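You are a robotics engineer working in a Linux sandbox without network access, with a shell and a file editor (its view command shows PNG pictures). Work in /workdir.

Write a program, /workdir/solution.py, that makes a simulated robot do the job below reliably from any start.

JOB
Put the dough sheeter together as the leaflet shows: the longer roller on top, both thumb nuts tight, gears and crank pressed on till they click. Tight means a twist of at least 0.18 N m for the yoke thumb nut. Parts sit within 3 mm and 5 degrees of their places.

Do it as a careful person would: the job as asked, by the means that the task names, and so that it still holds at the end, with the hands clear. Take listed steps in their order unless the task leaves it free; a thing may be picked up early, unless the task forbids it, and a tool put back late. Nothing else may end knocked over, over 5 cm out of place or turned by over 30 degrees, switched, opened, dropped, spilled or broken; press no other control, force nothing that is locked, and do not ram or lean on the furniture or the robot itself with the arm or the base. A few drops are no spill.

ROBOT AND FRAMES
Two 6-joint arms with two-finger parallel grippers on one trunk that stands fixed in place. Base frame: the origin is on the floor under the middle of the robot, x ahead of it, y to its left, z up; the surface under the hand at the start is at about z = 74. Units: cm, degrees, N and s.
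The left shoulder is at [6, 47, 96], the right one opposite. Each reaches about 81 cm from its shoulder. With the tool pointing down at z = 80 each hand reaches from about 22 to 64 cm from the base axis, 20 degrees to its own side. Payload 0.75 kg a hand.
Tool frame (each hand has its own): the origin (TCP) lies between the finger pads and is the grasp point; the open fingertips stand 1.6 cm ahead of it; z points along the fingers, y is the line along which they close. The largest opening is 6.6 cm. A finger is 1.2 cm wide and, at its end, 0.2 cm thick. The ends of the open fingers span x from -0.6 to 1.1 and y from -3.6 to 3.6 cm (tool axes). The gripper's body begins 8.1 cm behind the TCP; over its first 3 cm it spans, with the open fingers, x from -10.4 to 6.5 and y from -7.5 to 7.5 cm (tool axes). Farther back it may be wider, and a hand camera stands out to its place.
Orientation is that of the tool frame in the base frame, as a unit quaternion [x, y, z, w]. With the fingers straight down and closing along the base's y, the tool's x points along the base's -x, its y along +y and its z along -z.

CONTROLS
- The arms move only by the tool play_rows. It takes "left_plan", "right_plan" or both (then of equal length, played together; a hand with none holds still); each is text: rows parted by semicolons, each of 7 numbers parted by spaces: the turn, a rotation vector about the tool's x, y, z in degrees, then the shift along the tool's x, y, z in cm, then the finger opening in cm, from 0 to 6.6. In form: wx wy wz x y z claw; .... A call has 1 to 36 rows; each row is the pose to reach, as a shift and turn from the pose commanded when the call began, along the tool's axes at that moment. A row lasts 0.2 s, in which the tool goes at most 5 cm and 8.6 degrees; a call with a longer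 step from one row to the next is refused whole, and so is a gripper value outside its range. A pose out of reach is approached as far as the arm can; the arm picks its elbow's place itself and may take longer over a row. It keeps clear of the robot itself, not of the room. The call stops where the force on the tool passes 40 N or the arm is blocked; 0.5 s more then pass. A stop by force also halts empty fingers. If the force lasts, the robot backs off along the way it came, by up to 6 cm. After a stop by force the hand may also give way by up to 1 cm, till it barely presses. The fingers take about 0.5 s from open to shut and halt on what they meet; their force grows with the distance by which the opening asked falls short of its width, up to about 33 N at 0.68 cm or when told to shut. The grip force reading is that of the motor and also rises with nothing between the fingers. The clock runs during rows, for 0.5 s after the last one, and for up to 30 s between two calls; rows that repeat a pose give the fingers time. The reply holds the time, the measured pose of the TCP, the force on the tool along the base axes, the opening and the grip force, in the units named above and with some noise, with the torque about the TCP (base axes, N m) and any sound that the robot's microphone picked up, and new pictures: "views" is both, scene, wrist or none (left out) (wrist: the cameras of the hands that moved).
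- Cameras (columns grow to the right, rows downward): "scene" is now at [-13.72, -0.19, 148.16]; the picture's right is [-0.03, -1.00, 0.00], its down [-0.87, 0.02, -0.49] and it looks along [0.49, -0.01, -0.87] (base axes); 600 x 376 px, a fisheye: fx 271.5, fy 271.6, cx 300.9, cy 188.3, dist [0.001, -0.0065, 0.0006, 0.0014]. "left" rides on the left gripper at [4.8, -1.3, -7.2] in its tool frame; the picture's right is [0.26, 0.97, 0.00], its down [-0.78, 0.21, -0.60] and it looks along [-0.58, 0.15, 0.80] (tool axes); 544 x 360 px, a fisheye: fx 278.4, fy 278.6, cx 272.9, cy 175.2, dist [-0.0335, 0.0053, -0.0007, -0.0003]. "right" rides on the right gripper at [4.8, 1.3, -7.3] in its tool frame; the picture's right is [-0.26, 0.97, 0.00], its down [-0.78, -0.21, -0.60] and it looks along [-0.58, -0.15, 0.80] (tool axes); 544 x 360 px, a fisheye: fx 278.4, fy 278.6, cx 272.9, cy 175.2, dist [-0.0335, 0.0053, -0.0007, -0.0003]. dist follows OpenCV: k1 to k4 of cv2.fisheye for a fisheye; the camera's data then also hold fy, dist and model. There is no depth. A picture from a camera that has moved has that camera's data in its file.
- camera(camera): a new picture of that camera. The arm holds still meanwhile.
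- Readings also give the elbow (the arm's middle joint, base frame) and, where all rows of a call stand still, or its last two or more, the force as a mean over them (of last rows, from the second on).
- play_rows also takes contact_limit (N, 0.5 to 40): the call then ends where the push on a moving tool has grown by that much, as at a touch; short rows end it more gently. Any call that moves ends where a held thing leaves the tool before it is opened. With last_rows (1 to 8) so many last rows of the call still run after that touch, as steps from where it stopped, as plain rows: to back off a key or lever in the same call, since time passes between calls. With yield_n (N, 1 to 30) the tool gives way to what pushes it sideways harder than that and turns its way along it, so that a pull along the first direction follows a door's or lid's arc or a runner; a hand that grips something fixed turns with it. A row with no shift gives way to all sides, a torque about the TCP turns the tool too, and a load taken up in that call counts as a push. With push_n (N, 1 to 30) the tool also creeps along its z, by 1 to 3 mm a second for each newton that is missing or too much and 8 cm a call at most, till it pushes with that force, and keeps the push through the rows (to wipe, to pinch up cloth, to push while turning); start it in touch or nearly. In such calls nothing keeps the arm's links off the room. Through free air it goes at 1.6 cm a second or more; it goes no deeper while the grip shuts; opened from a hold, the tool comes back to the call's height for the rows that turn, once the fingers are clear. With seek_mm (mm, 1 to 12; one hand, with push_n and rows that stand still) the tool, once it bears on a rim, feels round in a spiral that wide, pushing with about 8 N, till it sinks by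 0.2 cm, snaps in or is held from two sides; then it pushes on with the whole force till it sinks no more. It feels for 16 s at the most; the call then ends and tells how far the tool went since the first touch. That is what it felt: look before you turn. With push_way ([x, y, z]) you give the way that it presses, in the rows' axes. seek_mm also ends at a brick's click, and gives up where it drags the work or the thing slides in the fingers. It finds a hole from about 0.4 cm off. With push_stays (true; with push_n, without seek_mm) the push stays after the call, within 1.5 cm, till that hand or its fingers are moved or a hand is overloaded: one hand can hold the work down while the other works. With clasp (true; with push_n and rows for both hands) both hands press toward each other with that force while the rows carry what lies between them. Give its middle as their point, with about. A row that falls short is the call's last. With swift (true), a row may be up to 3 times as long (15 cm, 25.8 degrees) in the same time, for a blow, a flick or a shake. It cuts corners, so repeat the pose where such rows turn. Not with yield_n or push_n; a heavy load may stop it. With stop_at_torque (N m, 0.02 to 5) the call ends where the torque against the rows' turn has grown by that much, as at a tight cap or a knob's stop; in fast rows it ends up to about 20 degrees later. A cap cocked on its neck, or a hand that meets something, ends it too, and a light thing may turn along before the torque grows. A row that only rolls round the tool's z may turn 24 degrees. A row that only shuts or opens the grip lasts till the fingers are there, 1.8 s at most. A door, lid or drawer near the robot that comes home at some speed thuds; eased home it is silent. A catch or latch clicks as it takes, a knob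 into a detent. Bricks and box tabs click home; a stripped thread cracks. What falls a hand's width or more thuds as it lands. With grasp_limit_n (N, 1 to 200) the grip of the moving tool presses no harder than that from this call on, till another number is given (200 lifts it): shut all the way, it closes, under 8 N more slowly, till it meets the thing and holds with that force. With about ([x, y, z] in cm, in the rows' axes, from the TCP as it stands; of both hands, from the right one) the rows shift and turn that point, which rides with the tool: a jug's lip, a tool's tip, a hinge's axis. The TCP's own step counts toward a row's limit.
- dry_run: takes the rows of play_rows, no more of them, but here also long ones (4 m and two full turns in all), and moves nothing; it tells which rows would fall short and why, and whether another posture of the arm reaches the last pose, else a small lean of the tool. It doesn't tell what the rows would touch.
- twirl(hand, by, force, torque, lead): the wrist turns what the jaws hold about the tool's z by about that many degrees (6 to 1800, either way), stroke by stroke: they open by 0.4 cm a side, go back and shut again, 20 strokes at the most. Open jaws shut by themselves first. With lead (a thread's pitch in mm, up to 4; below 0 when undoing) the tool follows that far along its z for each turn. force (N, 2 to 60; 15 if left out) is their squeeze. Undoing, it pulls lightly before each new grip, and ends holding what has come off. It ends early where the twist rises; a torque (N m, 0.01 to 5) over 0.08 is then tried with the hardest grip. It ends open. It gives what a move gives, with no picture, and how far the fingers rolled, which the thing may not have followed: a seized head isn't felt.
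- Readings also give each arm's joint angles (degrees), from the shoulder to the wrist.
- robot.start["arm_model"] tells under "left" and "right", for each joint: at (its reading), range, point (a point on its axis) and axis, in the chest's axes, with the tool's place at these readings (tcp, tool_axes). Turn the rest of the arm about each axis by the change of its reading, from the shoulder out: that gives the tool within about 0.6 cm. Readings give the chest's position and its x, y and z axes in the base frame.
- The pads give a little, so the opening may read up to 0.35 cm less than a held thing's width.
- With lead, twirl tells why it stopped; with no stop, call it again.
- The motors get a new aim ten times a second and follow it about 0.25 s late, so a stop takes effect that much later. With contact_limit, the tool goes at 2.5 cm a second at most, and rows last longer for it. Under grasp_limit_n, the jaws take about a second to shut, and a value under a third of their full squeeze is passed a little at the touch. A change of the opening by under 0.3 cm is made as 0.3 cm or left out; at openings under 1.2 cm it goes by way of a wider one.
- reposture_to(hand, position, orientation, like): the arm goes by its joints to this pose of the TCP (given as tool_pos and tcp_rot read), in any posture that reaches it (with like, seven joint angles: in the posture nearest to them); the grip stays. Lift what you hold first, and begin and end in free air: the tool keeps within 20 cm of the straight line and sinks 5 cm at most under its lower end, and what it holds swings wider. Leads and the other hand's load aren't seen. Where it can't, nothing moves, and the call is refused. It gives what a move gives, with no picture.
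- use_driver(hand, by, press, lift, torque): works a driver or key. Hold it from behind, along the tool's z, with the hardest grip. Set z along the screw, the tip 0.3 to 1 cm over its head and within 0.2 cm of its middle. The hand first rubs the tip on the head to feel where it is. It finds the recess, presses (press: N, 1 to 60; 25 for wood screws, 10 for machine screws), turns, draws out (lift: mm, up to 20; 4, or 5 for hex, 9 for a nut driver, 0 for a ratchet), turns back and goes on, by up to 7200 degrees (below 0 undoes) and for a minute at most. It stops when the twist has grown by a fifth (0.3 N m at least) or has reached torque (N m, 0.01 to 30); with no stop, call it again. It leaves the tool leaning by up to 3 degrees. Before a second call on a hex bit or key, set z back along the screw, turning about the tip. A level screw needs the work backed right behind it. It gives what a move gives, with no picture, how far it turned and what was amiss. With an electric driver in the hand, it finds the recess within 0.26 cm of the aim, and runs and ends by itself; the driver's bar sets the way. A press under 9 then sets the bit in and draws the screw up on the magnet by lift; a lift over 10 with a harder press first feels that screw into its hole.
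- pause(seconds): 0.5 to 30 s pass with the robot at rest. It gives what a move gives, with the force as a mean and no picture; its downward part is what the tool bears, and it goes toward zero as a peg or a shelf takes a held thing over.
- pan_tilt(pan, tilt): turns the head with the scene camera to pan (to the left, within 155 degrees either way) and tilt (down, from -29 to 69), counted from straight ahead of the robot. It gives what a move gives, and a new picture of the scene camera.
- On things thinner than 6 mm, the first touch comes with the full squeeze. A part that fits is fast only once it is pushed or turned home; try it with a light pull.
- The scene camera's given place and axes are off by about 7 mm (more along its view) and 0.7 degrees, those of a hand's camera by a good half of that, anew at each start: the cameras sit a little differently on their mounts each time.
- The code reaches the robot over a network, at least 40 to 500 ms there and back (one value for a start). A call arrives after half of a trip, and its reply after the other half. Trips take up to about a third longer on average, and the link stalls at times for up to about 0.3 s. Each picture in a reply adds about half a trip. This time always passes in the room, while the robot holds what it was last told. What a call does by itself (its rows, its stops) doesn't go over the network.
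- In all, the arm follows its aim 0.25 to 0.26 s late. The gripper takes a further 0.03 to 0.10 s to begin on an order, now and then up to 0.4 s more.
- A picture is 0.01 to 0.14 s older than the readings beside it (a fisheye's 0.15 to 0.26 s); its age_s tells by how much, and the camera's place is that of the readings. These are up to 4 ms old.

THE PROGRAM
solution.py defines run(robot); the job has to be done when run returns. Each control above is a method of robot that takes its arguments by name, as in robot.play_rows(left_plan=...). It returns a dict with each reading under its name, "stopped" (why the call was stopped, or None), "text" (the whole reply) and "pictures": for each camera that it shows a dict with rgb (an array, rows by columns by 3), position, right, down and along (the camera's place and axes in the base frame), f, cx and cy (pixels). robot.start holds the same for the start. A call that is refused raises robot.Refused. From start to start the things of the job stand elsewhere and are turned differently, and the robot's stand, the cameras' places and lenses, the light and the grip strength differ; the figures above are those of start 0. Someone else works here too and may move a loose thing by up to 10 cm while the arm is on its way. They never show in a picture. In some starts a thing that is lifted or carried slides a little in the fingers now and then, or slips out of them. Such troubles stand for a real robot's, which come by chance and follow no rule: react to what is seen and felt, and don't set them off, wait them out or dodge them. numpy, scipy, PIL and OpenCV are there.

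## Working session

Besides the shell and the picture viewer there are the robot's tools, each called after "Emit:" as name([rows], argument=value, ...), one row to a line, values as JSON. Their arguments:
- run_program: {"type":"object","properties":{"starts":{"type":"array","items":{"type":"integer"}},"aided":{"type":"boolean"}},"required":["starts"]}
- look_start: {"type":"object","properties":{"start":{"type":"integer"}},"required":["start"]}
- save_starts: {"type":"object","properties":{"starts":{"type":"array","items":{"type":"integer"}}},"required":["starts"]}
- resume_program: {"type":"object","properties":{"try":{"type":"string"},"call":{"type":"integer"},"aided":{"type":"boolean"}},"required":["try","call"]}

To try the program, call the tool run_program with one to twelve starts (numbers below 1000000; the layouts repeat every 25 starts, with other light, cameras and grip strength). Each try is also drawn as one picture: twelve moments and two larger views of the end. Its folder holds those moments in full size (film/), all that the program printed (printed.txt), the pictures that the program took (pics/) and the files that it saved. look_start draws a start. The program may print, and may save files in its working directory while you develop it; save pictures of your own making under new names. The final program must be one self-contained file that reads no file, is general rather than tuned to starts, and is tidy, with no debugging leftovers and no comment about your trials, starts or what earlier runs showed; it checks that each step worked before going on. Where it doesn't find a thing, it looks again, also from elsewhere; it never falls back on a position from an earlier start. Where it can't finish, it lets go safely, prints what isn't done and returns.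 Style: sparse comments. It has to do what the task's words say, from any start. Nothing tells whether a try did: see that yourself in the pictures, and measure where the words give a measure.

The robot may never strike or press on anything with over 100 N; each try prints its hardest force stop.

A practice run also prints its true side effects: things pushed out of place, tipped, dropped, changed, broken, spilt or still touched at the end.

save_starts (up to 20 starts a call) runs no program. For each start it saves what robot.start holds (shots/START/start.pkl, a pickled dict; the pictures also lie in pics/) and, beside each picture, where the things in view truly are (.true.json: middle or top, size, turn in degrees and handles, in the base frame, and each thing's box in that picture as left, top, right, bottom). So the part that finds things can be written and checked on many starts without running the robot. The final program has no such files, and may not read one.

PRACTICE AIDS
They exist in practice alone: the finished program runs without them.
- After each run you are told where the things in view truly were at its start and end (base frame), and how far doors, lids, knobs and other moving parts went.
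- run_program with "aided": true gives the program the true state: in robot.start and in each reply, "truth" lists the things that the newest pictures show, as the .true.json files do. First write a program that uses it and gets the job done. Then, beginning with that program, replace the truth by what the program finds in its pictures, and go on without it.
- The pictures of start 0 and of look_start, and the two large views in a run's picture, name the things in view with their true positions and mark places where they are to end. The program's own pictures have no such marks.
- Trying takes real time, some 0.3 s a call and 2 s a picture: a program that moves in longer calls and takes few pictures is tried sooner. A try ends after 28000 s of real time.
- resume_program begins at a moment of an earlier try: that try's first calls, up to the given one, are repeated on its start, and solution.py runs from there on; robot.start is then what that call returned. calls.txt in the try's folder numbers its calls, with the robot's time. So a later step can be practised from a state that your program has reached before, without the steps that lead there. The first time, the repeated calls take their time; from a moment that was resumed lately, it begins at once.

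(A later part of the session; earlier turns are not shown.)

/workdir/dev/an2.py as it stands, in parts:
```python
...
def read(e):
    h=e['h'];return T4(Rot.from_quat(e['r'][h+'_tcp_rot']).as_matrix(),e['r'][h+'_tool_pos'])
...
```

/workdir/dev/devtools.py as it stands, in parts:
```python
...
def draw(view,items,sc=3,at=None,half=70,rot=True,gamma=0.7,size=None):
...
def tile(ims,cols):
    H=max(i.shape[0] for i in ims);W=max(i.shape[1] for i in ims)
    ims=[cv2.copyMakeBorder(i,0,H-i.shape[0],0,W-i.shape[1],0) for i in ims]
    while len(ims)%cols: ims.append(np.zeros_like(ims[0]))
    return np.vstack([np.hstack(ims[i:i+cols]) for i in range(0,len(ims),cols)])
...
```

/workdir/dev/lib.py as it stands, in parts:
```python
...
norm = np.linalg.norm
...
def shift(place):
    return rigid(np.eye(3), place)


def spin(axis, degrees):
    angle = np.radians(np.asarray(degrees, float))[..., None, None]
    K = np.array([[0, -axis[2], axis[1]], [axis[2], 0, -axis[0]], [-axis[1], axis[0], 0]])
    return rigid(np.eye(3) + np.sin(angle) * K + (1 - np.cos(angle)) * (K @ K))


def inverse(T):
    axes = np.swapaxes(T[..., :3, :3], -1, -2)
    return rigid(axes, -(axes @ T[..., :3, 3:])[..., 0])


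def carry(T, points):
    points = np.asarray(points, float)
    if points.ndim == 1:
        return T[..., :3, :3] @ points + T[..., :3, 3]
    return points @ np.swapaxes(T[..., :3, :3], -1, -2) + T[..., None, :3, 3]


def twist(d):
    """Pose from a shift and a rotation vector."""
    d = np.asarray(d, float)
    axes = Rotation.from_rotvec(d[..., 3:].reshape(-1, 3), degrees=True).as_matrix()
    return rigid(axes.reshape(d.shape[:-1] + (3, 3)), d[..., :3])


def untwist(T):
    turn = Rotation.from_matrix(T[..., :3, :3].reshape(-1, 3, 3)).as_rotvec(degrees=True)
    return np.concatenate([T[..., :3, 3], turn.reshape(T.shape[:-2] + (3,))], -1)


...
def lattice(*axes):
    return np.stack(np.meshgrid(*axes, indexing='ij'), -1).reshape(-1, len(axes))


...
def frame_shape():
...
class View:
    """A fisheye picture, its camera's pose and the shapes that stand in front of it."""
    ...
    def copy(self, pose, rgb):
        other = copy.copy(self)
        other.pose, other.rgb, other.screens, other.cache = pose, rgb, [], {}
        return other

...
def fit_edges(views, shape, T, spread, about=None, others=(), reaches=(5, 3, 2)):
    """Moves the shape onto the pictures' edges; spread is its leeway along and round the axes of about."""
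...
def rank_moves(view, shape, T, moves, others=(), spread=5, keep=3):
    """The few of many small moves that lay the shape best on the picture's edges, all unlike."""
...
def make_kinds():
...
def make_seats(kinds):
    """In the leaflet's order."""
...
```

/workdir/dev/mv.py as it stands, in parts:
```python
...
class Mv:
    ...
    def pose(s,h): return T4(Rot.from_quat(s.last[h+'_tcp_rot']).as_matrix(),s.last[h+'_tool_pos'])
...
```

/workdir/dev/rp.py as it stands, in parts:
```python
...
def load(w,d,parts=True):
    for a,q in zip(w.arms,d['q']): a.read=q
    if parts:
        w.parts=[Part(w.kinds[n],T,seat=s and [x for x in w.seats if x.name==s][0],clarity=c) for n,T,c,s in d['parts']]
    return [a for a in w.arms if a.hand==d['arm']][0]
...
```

Emit:
run_program(starts=[209,210,211,212,213,214,215,216,217,218,219,220])

```text
start 209: the program ran to its end; ended at 1588 s after 630 calls; force stops 0; side effects: none; picture: runs/067_start209/film.png
truly, at the start (base frame, cm): brass bottom bearing middle [32.2, 26.6, 74.7], turned 85.0 degrees; brass bottom bearing middle [25.8, 4.9, 74.7], turned 105.0 degrees; white middle bearing middle [26.7, 41.5, 75.9], turned -173.0 degrees; white middle bearing middle [56.3, 22.2, 75.9], turned -46.0 degrees; black top bearing middle [24.1, 17.1, 75.7], turned -137.0 degrees; black top bearing middle [32.5, 15.0, 75.7], turned 85.0 degrees; lower sheeter roller middle [41.6, 23.4, 76.6], turned 0.0 degrees; upper sheeter roller middle [49.3, 22.7, 76.6], turned 180.0 degrees; green sheeter yoke middle [42.3, -25.1, 74.5], turned 58.0 degrees; green sheeter yoke middle [49.8, -14.4, 74.5], turned -165.0 degrees; yoke thumb nut middle [49.8, -39.7, 74.6], turned 46.0 degrees; yoke thumb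 nut middle [29.4, -34.8, 74.6], turned 137.0 degrees; white sheeter gear middle [28.7, -14.7, 75.1], turned 143.0 degrees; red sheeter gear middle [54.8, -22.9, 75.1], turned 16.0 degrees; sheeter crank middle [33.5, -25.1, 75.0], turned -95.0 degrees; roller rest middle [45.4, 24.3, 74.7], turned -90.0 degrees
truly, at the end (base frame, cm): black top bearing middle [40.0, -7.4, 87.0], turned 90.0 degrees; black top bearing middle [40.0, 7.5, 87.0], turned -90.0 degrees; lower sheeter roller middle [40.0, -0.9, 81.6], turned 0.0 degrees; upper sheeter roller middle [40.0, -1.7, 85.3], turned -180.0 degrees; green sheeter yoke middle [40.0, 7.5, 89.3], turned -91.0 degrees; green sheeter yoke middle [40.0, -7.4, 89.3], turned 90.0 degrees; yoke thumb nut middle [37.3, -7.4, 90.4], turned 130.0 degrees; yoke thumb nut middle [37.3, 7.4, 90.4], turned 17.0 degrees; white sheeter gear middle [39.9, -9.7, 81.6], turned 180.0 degrees; red sheeter gear middle [40.0, -9.7, 85.3], turned 0.0 degrees; sheeter crank middle [40.0, -13.9, 82.3], turned 10.0 degrees; roller rest middle [45.3, 24.4, 74.7], turned -90.0 degrees
Trying again: the right arm stopped: stopped in row 7 (right hand): the held thing left the tool
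The left thumb nut is tight at 0.42 N m.
Trying again: the right arm stopped: stopped in row 8 (right hand): the held thing left the tool
The right thumb nut is tight at 0.36 N m.
Trying again: the right hand is caught
The dough sheeter is put together.

start 210: the program ran to its end; ended at 2017 s after 801 calls; force stops 0; side effects: none; picture: runs/067_start210/film.png
truly, at the start (base frame, cm): brass bottom bearing middle [29.5, 24.8, 74.7], turned 178.0 degrees; brass bottom bearing middle [32.9, 15.5, 74.7], turned -16.0 degrees; white middle bearing middle [40.5, 26.7, 75.9], turned 54.0 degrees; white middle bearing middle [34.2, 20.7, 75.9], turned -91.0 degrees; black top bearing middle [30.3, 48.7, 75.7], turned -140.0 degrees; black top bearing middle [66.7, 25.5, 75.7], turned -170.0 degrees; lower sheeter roller middle [49.2, 36.3, 76.6], turned -9.0 degrees; upper sheeter roller middle [56.7, 34.5, 76.6], turned 171.0 degrees; green sheeter yoke middle [32.5, -12.3, 74.5], turned 118.0 degrees; green sheeter yoke middle [59.6, -14.1, 74.5], turned 79.0 degrees; yoke thumb nut middle [28.4, -20.0, 74.6], turned 28.0 degrees; yoke thumb nut middle [66.4, -26.6, 74.6], turned 0.0 degrees; white sheeter gear middle [32.1, 3.0, 75.1], turned -77.0 degrees; red sheeter gear middle [48.4, -27.5, 75.1], turned -153.0 degrees; sheeter crank middle [46.5, -13.6, 75.0], turned -9.0 degrees; roller rest middle [53.2, 36.7, 74.7], turned -99.0 degrees
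truly, at the end (base frame, cm): black top bearing middle [45.0, 12.4, 87.0], turned 90.0 degrees; black top bearing middle [45.0, -2.4, 87.0], turned -90.0 degrees; lower sheeter roller middle [45.0, 4.1, 81.6], turned 0.0 degrees; upper sheeter roller middle [45.0, 3.3, 85.3], turned 180.0 degrees; green sheeter yoke middle [45.1, 12.3, 89.3], turned -90.0 degrees; green sheeter yoke middle [45.0, -2.3, 89.3], turned 90.0 degrees; yoke thumb nut middle [42.3, -2.4, 90.4], turned -58.0 degrees; yoke thumb nut middle [42.3, 12.4, 90.4], turned 64.0 degrees; white sheeter gear middle [45.0, -4.8, 81.6], turned 180.0 degrees; red sheeter gear middle [45.0, -4.8, 85.3], turned 180.0 degrees; sheeter crank middle [44.9, -8.9, 82.3], turned 179.0 degrees; roller rest middle [53.2, 36.7, 74.7], turned -99.0 degrees
Trying again: the right arm stopped: stopped in row 8 (right hand): the force on the tool changed by as much as was asked
The left thumb nut is tight at 0.46 N m.
The right thumb nut is tight at 0.37 N m.
The dough sheeter is put together.

start 211: the program ran to its end; ended at 1794 s after 656 calls; force stops 0; side effects: none; picture: runs/067_start211/film.png
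truly, at the start (base frame, cm): brass bottom bearing middle [49.4, 11.5, 74.7], turned 56.0 degrees; brass bottom bearing middle [23.9, 18.5, 74.7], turned 42.0 degrees; white middle bearing middle [25.2, -4.6, 75.9], turned 27.0 degrees; white middle bearing middle [28.3, 49.9, 75.9], turned 99.0 degrees; black top bearing middle [24.2, 31.5, 75.7], turned -140.0 degrees; black top bearing middle [22.3, 49.2, 75.7], turned -20.0 degrees; lower sheeter roller middle [34.2, 32.5, 76.6], turned 7.0 degrees; upper sheeter roller middle [41.9, 32.7, 76.6], turned -173.0 degrees; green sheeter yoke middle [23.7, 3.8, 74.5], turned 168.0 degrees; green sheeter yoke middle [51.4, -39.6, 74.5], turned -21.0 degrees; yoke thumb nut middle [47.4, -15.9, 74.6], turned -91.0 degrees; yoke thumb nut middle [55.5, -18.7, 74.6], turned -79.0 degrees; white sheeter gear middle [41.6, -26.1, 75.1], turned -81.0 degrees; red sheeter gear middle [38.9, -40.3, 75.1], turned 145.0 degrees; sheeter crank middle [34.3, -15.5, 75.0], turned 53.0 degrees; roller rest middle [37.9, 33.9, 74.7], turned -83.0 degrees
truly, at the end (base frame, cm): black top bearing middle [35.0, 12.5, 87.0], turned -90.0 degrees; black top bearing middle [35.0, -2.4, 87.0], turned -90.0 degrees; lower sheeter roller middle [35.0, 4.1, 81.6], turned 0.0 degrees; upper sheeter roller middle [34.9, 3.3, 85.3], turned 180.0 degrees; green sheeter yoke middle [35.1, -2.3, 89.3], turned 90.0 degrees; green sheeter yoke middle [35.0, 12.4, 89.3], turned -90.0 degrees; yoke thumb nut middle [32.3, -2.4, 90.4], turned -179.0 degrees; yoke thumb nut middle [32.3, 12.4, 90.4], turned 22.0 degrees; white sheeter gear middle [35.0, -4.8, 81.6], turned 180.0 degrees; red sheeter gear middle [34.9, -4.7, 85.3], turned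 0.0 degrees; sheeter crank middle [34.9, -8.9, 82.3], turned 179.0 degrees; roller rest middle [37.8, 33.9, 74.7], turned -83.0 degrees
The left thumb nut is tight at 0.49 N m.
The right thumb nut is tight at 0.50 N m.
The dough sheeter is put together.

start 212: the program ran to its end; ended at 1440 s after 602 calls; force stops 0; side effects: none; picture: runs/067_start212/film.png
truly, at the start (base frame, cm): brass bottom bearing middle [30.8, 32.1, 74.7], turned -144.0 degrees; brass bottom bearing middle [28.7, -17.1, 74.7], turned 92.0 degrees; white middle bearing middle [23.9, 18.4, 75.9], turned 89.0 degrees; white middle bearing middle [40.6, 40.9, 75.9], turned 124.0 degrees; black top bearing middle [24.1, 39.0, 75.7], turned 105.0 degrees; black top bearing middle [28.0, 11.9, 75.7], turned 9.0 degrees; lower sheeter roller middle [44.4, 22.4, 76.6], turned -13.0 degrees; upper sheeter roller middle [51.7, 20.0, 76.6], turned 167.0 degrees; green sheeter yoke middle [46.2, -33.5, 74.5], turned -148.0 degrees; green sheeter yoke middle [57.3, -44.3, 74.5], turned 129.0 degrees; yoke thumb nut middle [68.5, -38.8, 74.6], turned 19.0 degrees; yoke thumb nut middle [53.8, -15.7, 74.6], turned 27.0 degrees; white sheeter gear middle [22.3, -3.2, 75.1], turned 7.0 degrees; red sheeter gear middle [56.3, -27.9, 75.1], turned 74.0 degrees; sheeter crank middle [44.8, -23.7, 75.0], turned -179.0 degrees; roller rest middle [48.4, 22.5, 74.7], turned -103.0 degrees
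truly, at the end (base frame, cm): brass bottom bearing middle [40.0, 2.4, 80.9], turned 90.0 degrees; white middle bearing middle [40.0, -12.5, 83.5], turned 90.0 degrees; black top bearing middle [40.0, -12.4, 87.0], turned -90.0 degrees; black top bearing middle [40.0, 2.4, 87.0], turned -90.0 degrees; lower sheeter roller middle [40.0, -5.9, 81.6], turned 0.0 degrees; upper sheeter roller middle [40.0, -6.7, 85.3], turned 180.0 degrees; green sheeter yoke middle [40.0, -12.4, 89.3], turned -89.0 degrees; green sheeter yoke middle [40.0, 2.4, 89.3], turned 90.0 degrees; yoke thumb nut middle [37.3, -12.4, 90.4], turned -174.0 degrees; yoke thumb nut middle [37.3, 2.4, 90.4], turned -15.0 degrees; white sheeter gear middle [40.0, -14.8, 81.6], turned 0.0 degrees; red sheeter gear middle [40.0, -14.8, 85.3], turned 180.0 degrees; sheeter crank middle [40.0, -18.9, 82.3], turned 178.0 degrees
Trying again: the right arm stopped: stopped in row 11 (right hand): the held thing left the tool
The left thumb nut is tight at 0.39 N m.
The right thumb nut is tight at 0.41 N m.
The dough sheeter is put together.

start 213: the program ran to its end; ended at 1793 s after 741 calls; force stops 0; side effects: none; picture: runs/067_start213/film.png
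truly, at the start (base frame, cm): brass bottom bearing middle [30.8, 2.7, 74.7], turned -111.0 degrees; brass bottom bearing middle [42.8, 12.1, 74.7], turned -123.0 degrees; white middle bearing middle [60.4, 11.8, 75.9], turned 72.0 degrees; white middle bearing middle [65.6, 26.4, 75.9], turned -37.0 degrees; black top bearing middle [39.3, -0.7, 75.7], turned -146.0 degrees; black top bearing middle [41.0, 35.0, 75.7], turned 36.0 degrees; lower sheeter roller middle [48.8, 30.7, 76.6], turned 4.0 degrees; upper sheeter roller middle [56.5, 30.6, 76.6], turned -176.0 degrees; green sheeter yoke middle [48.9, -16.4, 74.5], turned -110.0 degrees; green sheeter yoke middle [40.0, -31.9, 74.5], turned -79.0 degrees; yoke thumb nut middle [38.6, -21.7, 74.6], turned -138.0 degrees; yoke thumb nut middle [37.2, -11.6, 74.6], turned 158.0 degrees; white sheeter gear middle [34.5, -38.6, 75.1], turned -134.0 degrees; red sheeter gear middle [62.1, -19.4, 75.1], turned 141.0 degrees; sheeter crank middle [59.3, -32.4, 75.0], turned -169.0 degrees
truly, at the end (base frame, cm): brass bottom bearing middle [50.0, -7.4, 80.9], turned -90.0 degrees; white middle bearing middle [50.0, -7.4, 83.5], turned 90.0 degrees; white middle bearing middle [50.0, 7.4, 83.5], turned 90.0 degrees; black top bearing middle [50.0, -7.4, 87.0], turned -90.0 degrees; black top bearing middle [50.0, 7.4, 87.0], turned -90.0 degrees; lower sheeter roller middle [50.0, -1.0, 81.6], turned 0.0 degrees; upper sheeter roller middle [50.0, -1.8, 85.3], turned 180.0 degrees; green sheeter yoke middle [50.0, -7.4, 89.3], turned 91.0 degrees; green sheeter yoke middle [50.1, 7.4, 89.3], turned -90.0 degrees; yoke thumb nut middle [47.3, -7.4, 90.4], turned -63.0 degrees; yoke thumb nut middle [47.3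, 7.4, 90.4], turned 113.0 degrees; red sheeter gear middle [50.0, -9.9, 85.3], turned 180.0 degrees; sheeter crank middle [50.1, -14.0, 82.3], turned 0.0 degrees; roller rest middle [52.4, 32.0, 74.7], turned -86.0 degrees
The left thumb nut is tight at 0.51 N m.
The right thumb nut is tight at 0.35 N m.
The dough sheeter is put together.

start 214: the program ran to its end; ended at 1943 s after 777 calls; force stops 0; side effects: none; picture: runs/067_start214/film.png
truly, at the start (base frame, cm): brass bottom bearing middle [33.3, -15.1, 74.7], turned 67.0 degrees; brass bottom bearing middle [54.7, 19.5, 74.7], turned 14.0 degrees; white middle bearing middle [33.5, 33.0, 75.9], turned 42.0 degrees; white middle bearing middle [35.8, 40.3, 75.9], turned -34.0 degrees; black top bearing middle [39.0, 20.7, 75.7], turned 104.0 degrees; black top bearing middle [59.8, 21.3, 75.7], turned -11.0 degrees; lower sheeter roller middle [48.9, 37.1, 76.6], turned 6.0 degrees; upper sheeter roller middle [56.6, 37.2, 76.6], turned -174.0 degrees; green sheeter yoke middle [66.7, -28.5, 74.5], turned 32.0 degrees; yoke thumb nut middle [59.1, -17.0, 74.6], turned 129.0 degrees; white sheeter gear middle [28.9, -29.7, 75.1], turned 151.0 degrees; red sheeter gear middle [48.8, -9.0, 75.1], turned 10.0 degrees; sheeter crank middle [50.7, -29.1, 75.0], turned 10.0 degrees; roller rest middle [52.6, 38.5, 74.7], turned -84.0 degrees
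truly, at the end (base frame, cm): black top bearing middle [45.0, 12.5, 87.0], turned 90.0 degrees; black top bearing middle [45.0, -2.4, 87.0], turned 90.0 degrees; lower sheeter roller middle [45.0, 4.1, 81.6], turned 0.0 degrees; upper sheeter roller middle [45.0, 3.3, 85.3], turned -180.0 degrees; green sheeter yoke middle [45.1, -2.4, 89.3], turned -90.0 degrees; green sheeter yoke middle [45.0, 12.4, 89.3], turned 90.0 degrees; yoke thumb nut middle [42.3, 12.4, 90.4], turned -158.0 degrees; yoke thumb nut middle [42.3, -2.4, 90.4], turned -57.0 degrees; white sheeter gear middle [45.0, -4.8, 81.6], turned 0.0 degrees; red sheeter gear middle [45.0, -4.7, 85.3], turned 0.0 degrees; sheeter crank middle [45.0, -8.9, 82.3], turned 5.0 degrees; roller rest middle [52.6, 38.5, 74.7], turned -84.0 degrees
Trying again: the right arm stopped: stopped in row 6 (right hand): the force on the tool changed by as much as was asked
The left thumb nut is tight at 0.35 N m.
The right thumb nut is tight at 0.51 N m.
The dough sheeter is put together.

start 215: the program ran to its end; ended at 1609 s after 558 calls; force stops 0; side effects: none; picture: runs/067_start215/film.png
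truly, at the start (base frame, cm): brass bottom bearing middle [26.4, 0.1, 74.7], turned 89.0 degrees; brass bottom bearing middle [43.7, 15.0, 74.7], turned -13.0 degrees; white middle bearing middle [31.7, 17.5, 75.9], turned 160.0 degrees; white middle bearing middle [58.1, 18.3, 75.9], turned 11.0 degrees; black top bearing middle [30.4, 29.6, 75.7], turned 46.0 degrees; black top bearing middle [29.4, 41.1, 75.7], turned 78.0 degrees; lower sheeter roller middle [42.9, 30.7, 76.6], turned 8.0 degrees; upper sheeter roller middle [50.6, 31.0, 76.6], turned -172.0 degrees; green sheeter yoke middle [41.5, -40.0, 74.5], turned 166.0 degrees; green sheeter yoke middle [24.7, -38.0, 74.5], turned -101.0 degrees; yoke thumb nut middle [52.2, -36.0, 74.6], turned 67.0 degrees; yoke thumb nut middle [46.3, -15.1, 74.6], turned -163.0 degrees; white sheeter gear middle [53.5, -20.1, 75.1], turned -27.0 degrees; red sheeter gear middle [28.0, -23.7, 75.1], turned 15.0 degrees; sheeter crank middle [64.9, -25.0, 75.0], turned 39.0 degrees; roller rest middle [46.6, 32.2, 74.7], turned -82.0 degrees
truly, at the end (base frame, cm): black top bearing middle [40.0, 7.4, 87.0], turned -90.0 degrees; black top bearing middle [40.0, -7.4, 87.0], turned -90.0 degrees; lower sheeter roller middle [40.0, -0.9, 81.6], turned 0.0 degrees; upper sheeter roller middle [40.0, -1.7, 85.3], turned -180.0 degrees; green sheeter yoke middle [40.0, 7.4, 89.3], turned 90.0 degrees; green sheeter yoke middle [40.0, -7.3, 89.3], turned 90.0 degrees; yoke thumb nut middle [37.3, -7.4, 90.4], turned 143.0 degrees; yoke thumb nut middle [37.3, 7.4, 90.4], turned 157.0 degrees; white sheeter gear middle [40.0, -9.8, 81.6], turned 0.0 degrees; red sheeter gear middle [40.1, -9.8, 85.3], turned 0.0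 degrees; sheeter crank middle [40.1, -13.9, 82.3], turned 1.0 degrees; roller rest middle [46.5, 32.2, 74.7], turned -83.0 degrees
The left thumb nut is tight at 0.51 N m.
The right thumb nut is tight at 0.41 N m.
The dough sheeter is put together.

start 216: the program ran to its end; ended at 2012 s after 804 calls; force stops 0; side effects: none; picture: runs/067_start216/film.png
truly, at the start (base frame, cm): brass bottom bearing middle [55.9, 23.0, 74.7], turned -98.0 degrees; brass bottom bearing middle [58.3, 36.1, 74.7], turned 122.0 degrees; white middle bearing middle [72.3, 42.9, 75.9], turned 4.0 degrees; white middle bearing middle [61.1, 29.6, 75.9], turned 91.0 degrees; black top bearing middle [32.2, 10.6, 75.7], turned 25.0 degrees; black top bearing middle [42.0, 20.8, 75.7], turned -35.0 degrees; lower sheeter roller middle [39.6, 39.3, 76.6], turned -14.0 degrees; upper sheeter roller middle [46.9, 36.8, 76.6], turned 166.0 degrees; green sheeter yoke middle [67.1, -35.3, 74.5], turned 43.0 degrees; yoke thumb nut middle [51.1, -11.7, 74.6], turned -40.0 degrees; yoke thumb nut middle [63.3, -6.2, 74.6], turned 92.0 degrees; white sheeter gear middle [57.5, -26.5, 75.1], turned 103.0 degrees; red sheeter gear middle [32.5, -31.9, 75.1], turned 112.0 degrees; sheeter crank middle [33.4, -17.8, 75.0], turned -145.0 degrees; roller rest middle [43.5, 39.3, 74.7], turned -104.0 degrees
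truly, at the end (base frame, cm): black top bearing middle [45.0, -2.5, 87.0], turned 90.0 degrees; black top bearing middle [45.0, 12.4, 87.0], turned 90.0 degrees; lower sheeter roller middle [45.0, 4.1, 81.6], turned 0.0 degrees; upper sheeter roller middle [45.0, 3.3, 85.3], turned 180.0 degrees; green sheeter yoke middle [45.0, 12.5, 89.3], turned -90.0 degrees; green sheeter yoke middle [45.1, -2.4, 89.3], turned -90.0 degrees; yoke thumb nut middle [42.3, 12.4, 90.4], turned -127.0 degrees; yoke thumb nut middle [42.3, -2.4, 90.4], turned 23.0 degrees; red sheeter gear middle [45.0, -4.8, 85.3], turned 180.0 degrees; sheeter crank middle [45.1, -8.9, 82.3], turned 0.0 degrees; roller rest middle [43.5, 39.3, 74.7], turned -103.0 degrees
Trying again: the left arm stopped: stopped in row 7 (left hand): the held thing left the tool
The left thumb nut is tight at 0.47 N m.
Trying again: the fingers did not get round the thumb nut
The right thumb nut is tight at 0.40 N m.
The dough sheeter is put together.

start 217: the program ran to its end; ended at 1865 s after 734 calls; force stops 0; side effects: none; picture: runs/067_start217/film.png
truly, at the start (base frame, cm): brass bottom bearing middle [31.2, -10.9, 74.7], turned 119.0 degrees; brass bottom bearing middle [53.9, -17.5, 74.7], turned 91.0 degrees; white middle bearing middle [53.8, 0.8, 75.9], turned -113.0 degrees; white middle bearing middle [31.4, 5.2, 75.9], turned -19.0 degrees; black top bearing middle [36.8, 5.8, 75.7], turned 9.0 degrees; black top bearing middle [29.8, -5.6, 75.7], turned -99.0 degrees; lower sheeter roller middle [44.0, 19.4, 76.6], turned -2.0 degrees; upper sheeter roller middle [51.6, 18.5, 76.6], turned 178.0 degrees; green sheeter yoke middle [41.7, -28.7, 74.5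], turned -92.0 degrees; green sheeter yoke middle [22.9, -13.1, 74.5], turned 168.0 degrees; yoke thumb nut middle [35.7, -57.2, 74.6], turned 26.0 degrees; yoke thumb nut middle [54.5, -29.8, 74.6], turned -71.0 degrees; white sheeter gear middle [45.6, -35.8, 75.1], turned -53.0 degrees; red sheeter gear middle [48.1, -57.0, 75.1], turned 14.0 degrees; sheeter crank middle [33.8, -39.1, 75.0], turned -63.0 degrees; roller rest middle [47.8, 20.3, 74.7], turned -92.0 degrees
truly, at the end (base frame, cm): brass bottom bearing middle [40.0, -2.5, 80.9], turned 90.0 degrees; brass bottom bearing middle [40.0, -17.4, 80.9], turned 90.0 degrees; white middle bearing middle [40.0, -17.4, 83.5], turned 90.0 degrees; white middle bearing middle [40.0, -2.5, 83.5], turned -90.0 degrees; black top bearing middle [40.0, -17.4, 87.0], turned 90.0 degrees; black top bearing middle [40.0, -2.5, 87.0], turned -90.0 degrees; lower sheeter roller middle [40.0, -10.9, 81.6], turned 0.0 degrees; upper sheeter roller middle [40.0, -11.7, 85.3], turned -180.0 degrees; green sheeter yoke middle [40.0, -17.3, 89.3], turned -90.0 degrees; green sheeter yoke middle [40.1, -2.6, 89.3], turned 90.0 degrees; yoke thumb nut middle [37.3, -2.6, 90.4], turned -39.0 degrees; yoke thumb nut middle [37.3, -17.4, 90.4], turned 5.0 degrees; white sheeter gear middle [40.0, -19.8, 81.6], turned 0.0 degrees; red sheeter gear middle [40.0, -19.8, 85.3], turned 0.0 degrees; sheeter crank middle [40.0, -23.9, 82.3], turned 5.0 degrees
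The left thumb nut is tight at 0.45 N m.
Trying again: the right arm stopped: stopped in row 8 (right hand): the held thing left the tool
The right thumb nut is tight at 0.46 N m.
The dough sheeter is put together.

start 218: the program ran to its end; ended at 1721 s after 661 calls; force stops 0; side effects: none; picture: runs/067_start218/film.png
truly, at the start (base frame, cm): brass bottom bearing middle [48.0, 31.5, 74.7], turned -74.0 degrees; brass bottom bearing middle [38.9, -5.6, 74.7], turned -67.0 degrees; white middle bearing middle [36.8, 6.1, 75.9], turned 37.0 degrees; white middle bearing middle [47.4, 6.1, 75.9], turned -66.0 degrees; black top bearing middle [38.5, 26.4, 75.7], turned 96.0 degrees; black top bearing middle [61.3, 3.2, 75.7], turned -46.0 degrees; lower sheeter roller middle [53.6, 18.8, 76.6], turned -1.0 degrees; upper sheeter roller middle [61.3, 17.9, 76.6], turned 179.0 degrees; green sheeter yoke middle [55.6, -32.4, 74.5], turned 173.0 degrees; green sheeter yoke middle [42.4, -42.7, 74.5], turned 122.0 degrees; yoke thumb nut middle [45.0, -34.3, 74.6], turned -36.0 degrees; yoke thumb nut middle [73.1, -38.7, 74.6], turned 62.0 degrees; white sheeter gear middle [37.1, -22.4, 75.1], turned -120.0 degrees; red sheeter gear middle [37.8, -35.7, 75.1], turned 94.0 degrees
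truly, at the end (base frame, cm): brass bottom bearing middle [50.0, -2.5, 80.9], turned -90.0 degrees; white middle bearing middle [50.0, -2.5, 83.5], turned -90.0 degrees; white middle bearing middle [50.0, -17.4, 83.5], turned -90.0 degrees; black top bearing middle [50.0, -2.5, 87.0], turned -90.0 degrees; black top bearing middle [50.0, -17.4, 87.0], turned -90.0 degrees; lower sheeter roller middle [50.0, -10.9, 81.6], turned 180.0 degrees; upper sheeter roller middle [50.0, -11.7, 85.3], turned 180.0 degrees; green sheeter yoke middle [50.1, -17.3, 89.3], turned 90.0 degrees; green sheeter yoke middle [50.0, -2.6, 89.3], turned -90.0 degrees; yoke thumb nut middle [47.3, -2.6, 90.4], turned -170.0 degrees; yoke thumb nut middle [47.3, -17.4, 90.4], turned 146.0 degrees; white sheeter gear middle [50.0, -19.8, 81.6], turned 0.0 degrees; red sheeter gear middle [50.0, -19.7, 85.3], turned 0.0 degrees; sheeter crank middle [50.0, -23.9, 82.3], turned 0.0 degrees
Trying again: the right arm stopped: stopped in row 7 (right hand): the held thing left the tool
The left thumb nut is tight at 0.38 N m.
The right thumb nut is tight at 0.41 N m.
The dough sheeter is put together.

start 219: the program ran to its end; ended at 1636 s after 647 calls; force stops 3, the hardest at 47 N; side effects: none; picture: runs/067_start219/film.png
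truly, at the start (base frame, cm): brass bottom bearing middle [56.2, 4.7, 74.7], turned -104.0 degrees; brass bottom bearing middle [28.6, 28.0, 74.7], turned 116.0 degrees; white middle bearing middle [22.6, -8.9, 75.9], turned -23.0 degrees; white middle bearing middle [46.2, 6.3, 75.9], turned 123.0 degrees; black top bearing middle [37.5, 18.2, 75.7], turned 88.0 degrees; black top bearing middle [24.1, 1.8, 75.7], turned 155.0 degrees; lower sheeter roller middle [46.7, 22.7, 76.6], turned -2.0 degrees; upper sheeter roller middle [54.4, 21.8, 76.6], turned 178.0 degrees; green sheeter yoke middle [33.1, -24.5, 74.5], turned 96.0 degrees; green sheeter yoke middle [33.9, -41.2, 74.5], turned 52.0 degrees; yoke thumb nut middle [45.6, -32.6, 74.6], turned 166.0 degrees; yoke thumb nut middle [47.8, -43.3, 74.6], turned 17.0 degrees; white sheeter gear middle [38.9, 5.9, 75.1], turned -41.0 degrees; red sheeter gear middle [55.1, -18.8, 75.1], turned -75.0 degrees; sheeter crank middle [65.2, -49.3, 75.0], turned -1.0 degrees; roller rest middle [50.6, 23.6, 74.7], turned -92.0 degrees
truly, at the end (base frame, cm): brass bottom bearing middle [40.0, -2.5, 80.9], turned -90.0 degrees; black top bearing middle [40.0, -17.4, 87.0], turned -90.0 degrees; black top bearing middle [40.0, -2.5, 87.0], turned 90.0 degrees; lower sheeter roller middle [40.0, -10.9, 81.6], turned 0.0 degrees; upper sheeter roller middle [40.0, -11.7, 85.3], turned 180.0 degrees; green sheeter yoke middle [40.0, -2.6, 89.3], turned 90.0 degrees; green sheeter yoke middle [39.9, -17.4, 89.3], turned 90.0 degrees; yoke thumb nut middle [37.3, -17.4, 90.4], turned -120.0 degrees; yoke thumb nut middle [37.3, -2.6, 90.4], turned 8.0 degrees; white sheeter gear middle [40.0, -19.7, 81.6], turned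 0.0 degrees; red sheeter gear middle [40.0, -19.7, 85.3], turned 0.0 degrees; sheeter crank middle [39.9, -23.9, 82.3], turned 178.0 degrees
Trying again: the left arm stopped: stopped in row 6 (left hand): the held thing left the tool
Trying again: the right arm stopped: stopped in row 3 (right hand): the held thing left the tool
The left thumb nut is tight at 0.37 N m.
The right thumb nut is tight at 0.38 N m.
The dough sheeter is put together.

start 220: the program ran to its end; ended at 1433 s after 595 calls; force stops 0; side effects: none; picture: runs/067_start220/film.png
truly, at the start (base frame, cm): brass bottom bearing middle [33.0, 32.3, 74.7], turned -170.0 degrees; brass bottom bearing middle [58.9, 3.9, 74.7], turned 21.0 degrees; white middle bearing middle [28.1, 9.4, 75.9], turned -5.0 degrees; white middle bearing middle [50.0, 13.6, 75.9], turned -89.0 degrees; black top bearing middle [24.8, 40.5, 75.7], turned 24.0 degrees; black top bearing middle [40.5, 13.9, 75.7], turned -107.0 degrees; lower sheeter roller middle [45.9, 30.4, 76.6], turned -10.0 degrees; upper sheeter roller middle [53.3, 28.3, 76.6], turned 170.0 degrees; green sheeter yoke middle [25.9, -17.9, 74.5], turned 94.0 degrees; green sheeter yoke middle [42.3, -17.2, 74.5], turned 131.0 degrees; yoke thumb nut middle [56.2, -28.7, 74.6], turned 150.0 degrees; yoke thumb nut middle [46.4, -40.5, 74.6], turned -149.0 degrees; white sheeter gear middle [25.4, -6.0, 75.1], turned 161.0 degrees; red sheeter gear middle [37.3, -42.6, 75.1], turned 47.0 degrees; sheeter crank middle [45.5, -32.0, 75.0], turned -68.0 degrees; roller rest middle [49.8, 30.6, 74.7], turned -100.0 degrees
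truly, at the end (base frame, cm): black top bearing middle [40.0, 7.5, 87.0], turned -90.0 degrees; black top bearing middle [40.0, -7.4, 87.0], turned -90.0 degrees; lower sheeter roller middle [40.0, -0.9, 81.6], turned 0.0 degrees; upper sheeter roller middle [40.0, -1.7, 85.3], turned 180.0 degrees; green sheeter yoke middle [39.9, 7.4, 89.3], turned -90.0 degrees; green sheeter yoke middle [39.9, -7.5, 89.3], turned 90.0 degrees; yoke thumb nut middle [37.3, -7.4, 90.4], turned -125.0 degrees; yoke thumb nut middle [37.3, 7.4, 90.4], turned -7.0 degrees; white sheeter gear middle [40.0, -9.8, 81.6], turned 180.0 degrees; red sheeter gear middle [40.0, -9.7, 85.3], turned 180.0 degrees; sheeter crank middle [40.0, -13.9, 82.3], turned 168.0 degrees; roller rest middle [49.8, 30.6, 74.7], turned -100.0 degrees
The left thumb nut is tight at 0.47 N m.
The right thumb nut is tight at 0.37 N m.
The dough sheeter is put together.
```

```bash
cd /workdir; cmp solution.py tmp/final_v4.py && echo same; python - <<'E'
import glob,cv2,numpy as np,json,re
ims=[]
for s in range(209,221):
    f=sorted((x for x in glob.glob(f'runs/067_start{s}/pics/*.png') if 'scene' not in x),key=lambda x:int(re.findall(r'/(\d+)_',x)[-1]))[-1]
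    im=cv2.imread(f);cv2.putText(im,str(s),(8,24),0,.8,(255,255,0),2);ims.append(im)
cv2.imwrite('tmp/a.png',np.vstack([np.hstack(ims[i:i+4]) for i in (0,4,8)]))
print(open(f[:-4]+'.json').read()[:600])
E
ls runs/067_start219/pics/*.png | wc -l; ls runs/067_start219/film
```

```text
same
{"position": [33.2, -22.54, 94.49], "right": [-0.5594, 0.7975, 0.2258], "down": [0.651, 0.2542, 0.7153], "along": [0.513, 0.5471, -0.6614], "f": 278.4, "cx": 272.9, "cy": 175.2, "fy": 278.6, "dist": [-0.0335, 0.0053, -0.0007, -0.0003], "model": "fisheye", "age_s": 0.216}
118
00_0s.png
01_41s.png
02_103s.png
03_171s.png
04_251s.png
05_393s.png
06_547s.png
07_843s.png
08_999s.png
09_1179s.png
10_1450s.png
11_1636s.png
```

View /workdir/tmp/a.png

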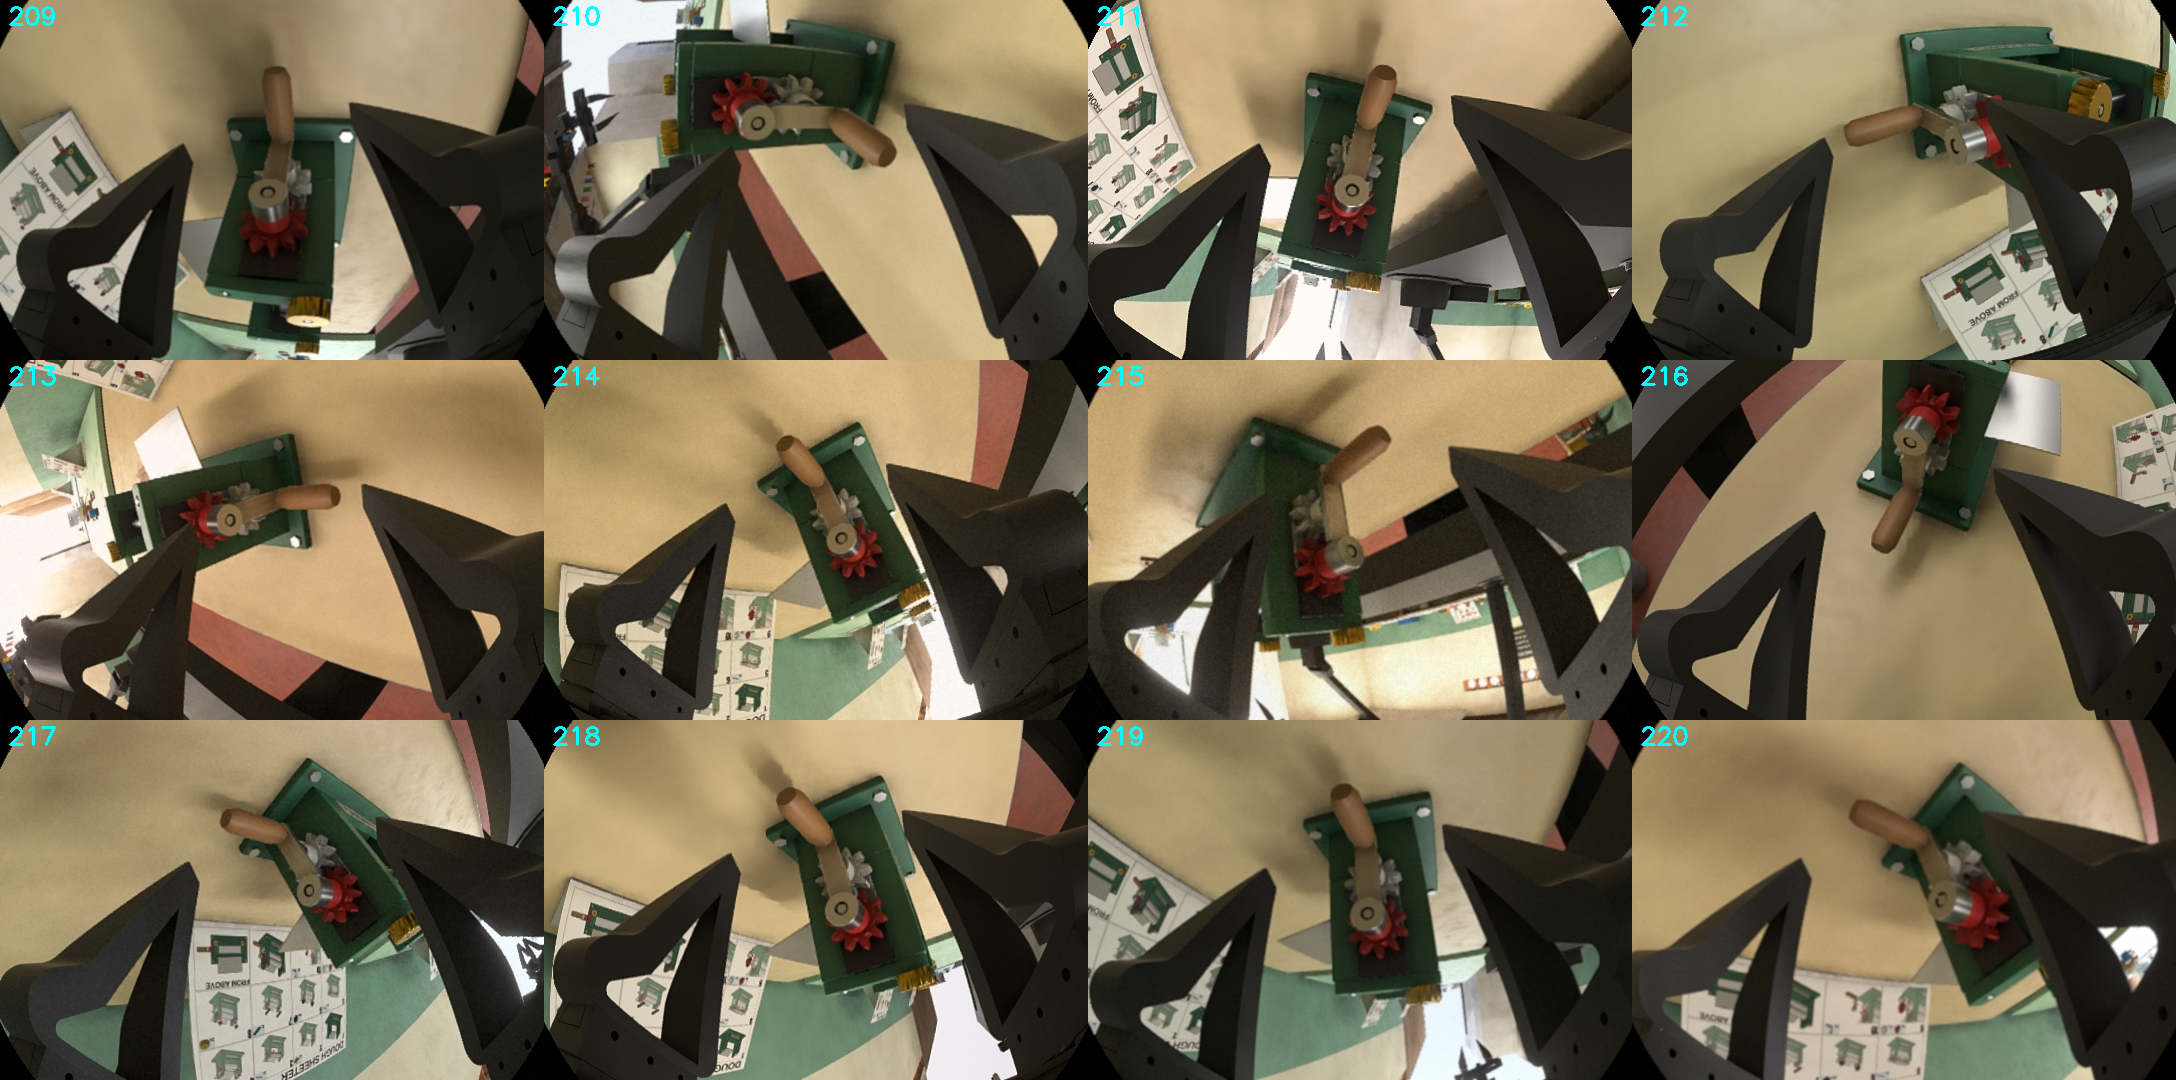

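View /workdir/runs/067_start219/film.png

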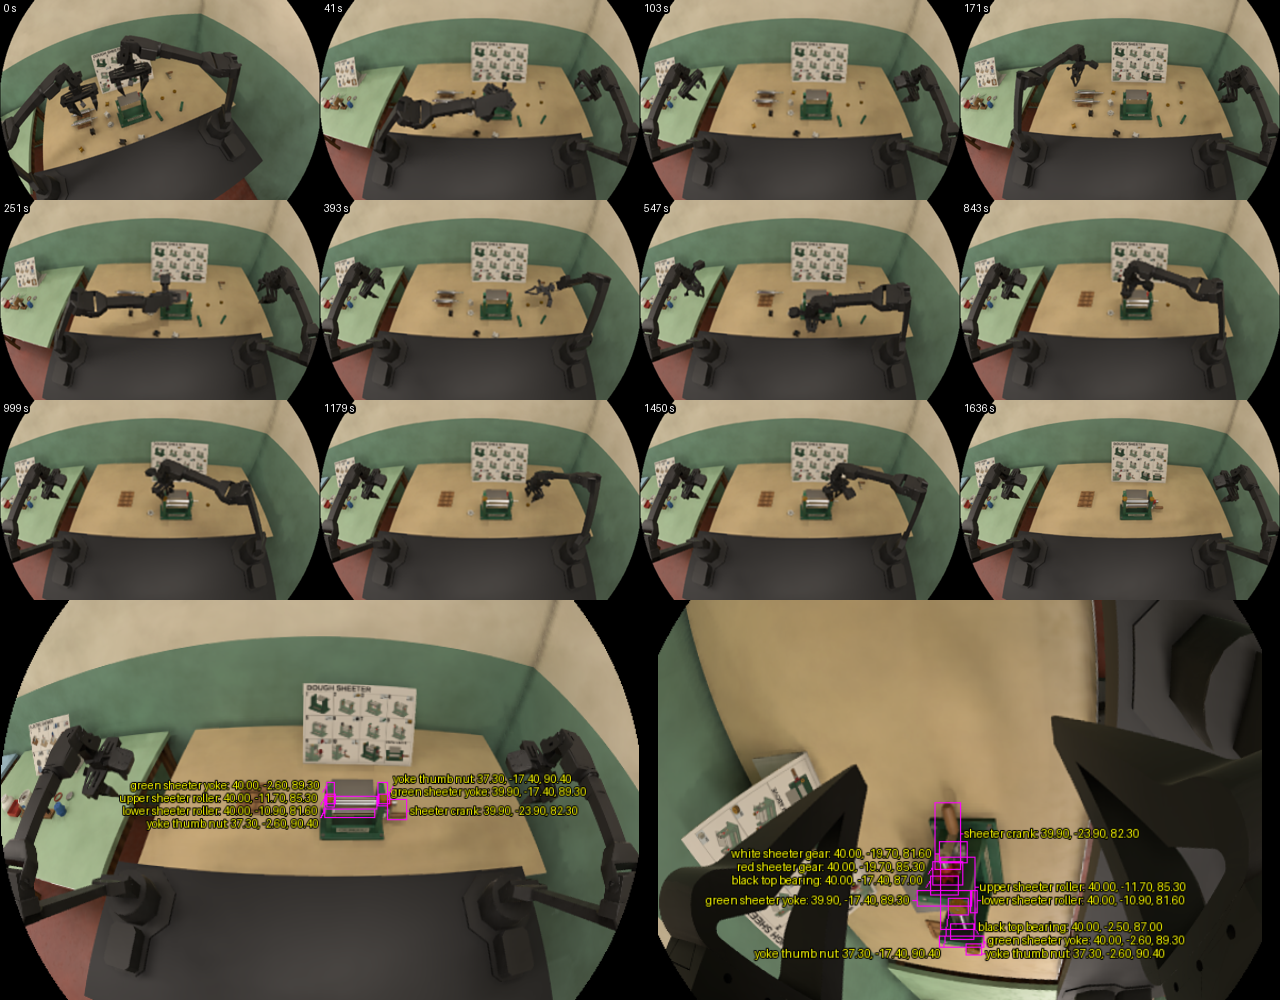

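```bash
cd /workdir/dev; cat > g6.py <<'E'
from devtools import *
import glob,re
K=make_kinds();S=make_seats(K);F=frame_shape();ims=[]
for s,(x,y) in {209:(40,0),220:(40,0),213:(50,0),216:(45,5),214:(45,5),217:(40,-10)}.items():
    f=sorted((p for p in glob.glob(f'../runs/067_start{s}/pics/*.png') if 'scene' not in p),key=lambda p:int(re.findall(r'/(\d+)_',p)[-1]))[-1]
    d=json.load(open(f[:-4]+'.json'));d['rgb']=cv2.imread(f)[...,::-1].copy();d={k:np.array(v) if isinstance(v,list) else v for k,v in d.items()}
    v=View(d);T=shift([x,y,74]);crank=S[14].pose@spin(Z,-90)
    local=[(K['crank'].shape,crank),(K['red gear'].shape,S[13].pose),(K['white gear'].shape,S[12].pose)]
    oth=lambda T:[(sh,T@P) for sh,P in local]
    g=np.arange(-9,9.1,1.);moves=v.pose@twist(lattice([0],[0],[0],g,g,g[::2]))@inverse(v.pose)
    best=None
    for G in rank_moves(v,F,T,moves,oth(T),keep=8):
        for _ in range(3):
            fit=fit_edges([v],F,G,[1,1,1,4,4,4],None,oth(G),(8,5,3,2));G=fit.pose
        if best is None or fit.quality>best.quality: best=fit
    T=best.pose
    c=fit_edges([v],K['crank'].shape,T@crank,[.3,.3,.3,8,8,8],T@crank,[(F,T)],(6,4,3,2));e=untwist(inverse(T@crank)@c.pose)
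    o=[(F,T)]+oth(T)[:2]
    w=max((fit_edges([v],K['white gear'].shape,T@S[12].pose@spin(Z,a),[.05,.05,.4,1,1,8],T@S[12].pose,o,(4,3,2)) for a in range(0,36,6)),key=lambda f:f.quality)
    print(s,'frame q %.2f'%best.quality,'| crank q %.2f off %.2f cm %.1f deg'%(c.quality,norm(e[:3]),norm(e[3:])),'| white gear q %.2f off %.2f cm'%(w.quality,norm((inverse(T@S[12].pose)@w.pose)[:3,3])))
    ims.append(draw(v,[(F,T,(255,255,0),oth(T)),(K['crank'].shape,c.pose),(K['white gear'].shape,w.pose,(0,255,255),o)],at=carry(T,np.array([0,-10,8.])),half=130,size=520,rot=False))
cv2.imwrite('../tmp/a.png',tile(ims,3))
E
python g6.py
```

```text
209 frame q 0.47 | crank q 0.68 off 0.09 cm 0.8 deg | white gear q 0.58 off 0.08 cm
220 frame q 0.35 | crank q 0.63 off 0.24 cm 2.7 deg | white gear q 0.56 off 0.08 cm
213 frame q 0.51 | crank q 0.70 off 0.13 cm 2.7 deg | white gear q 0.58 off 0.25 cm
216 frame q 0.60 | crank q 0.68 off 0.11 cm 2.1 deg | white gear q 0.61 off 0.12 cm
214 frame q 0.54 | crank q 0.71 off 0.19 cm 2.1 deg | white gear q 0.58 off 0.06 cm
217 frame q 0.53 | crank q 0.68 off 0.10 cm 2.3 deg | white gear q 0.62 off 0.05 cm
```

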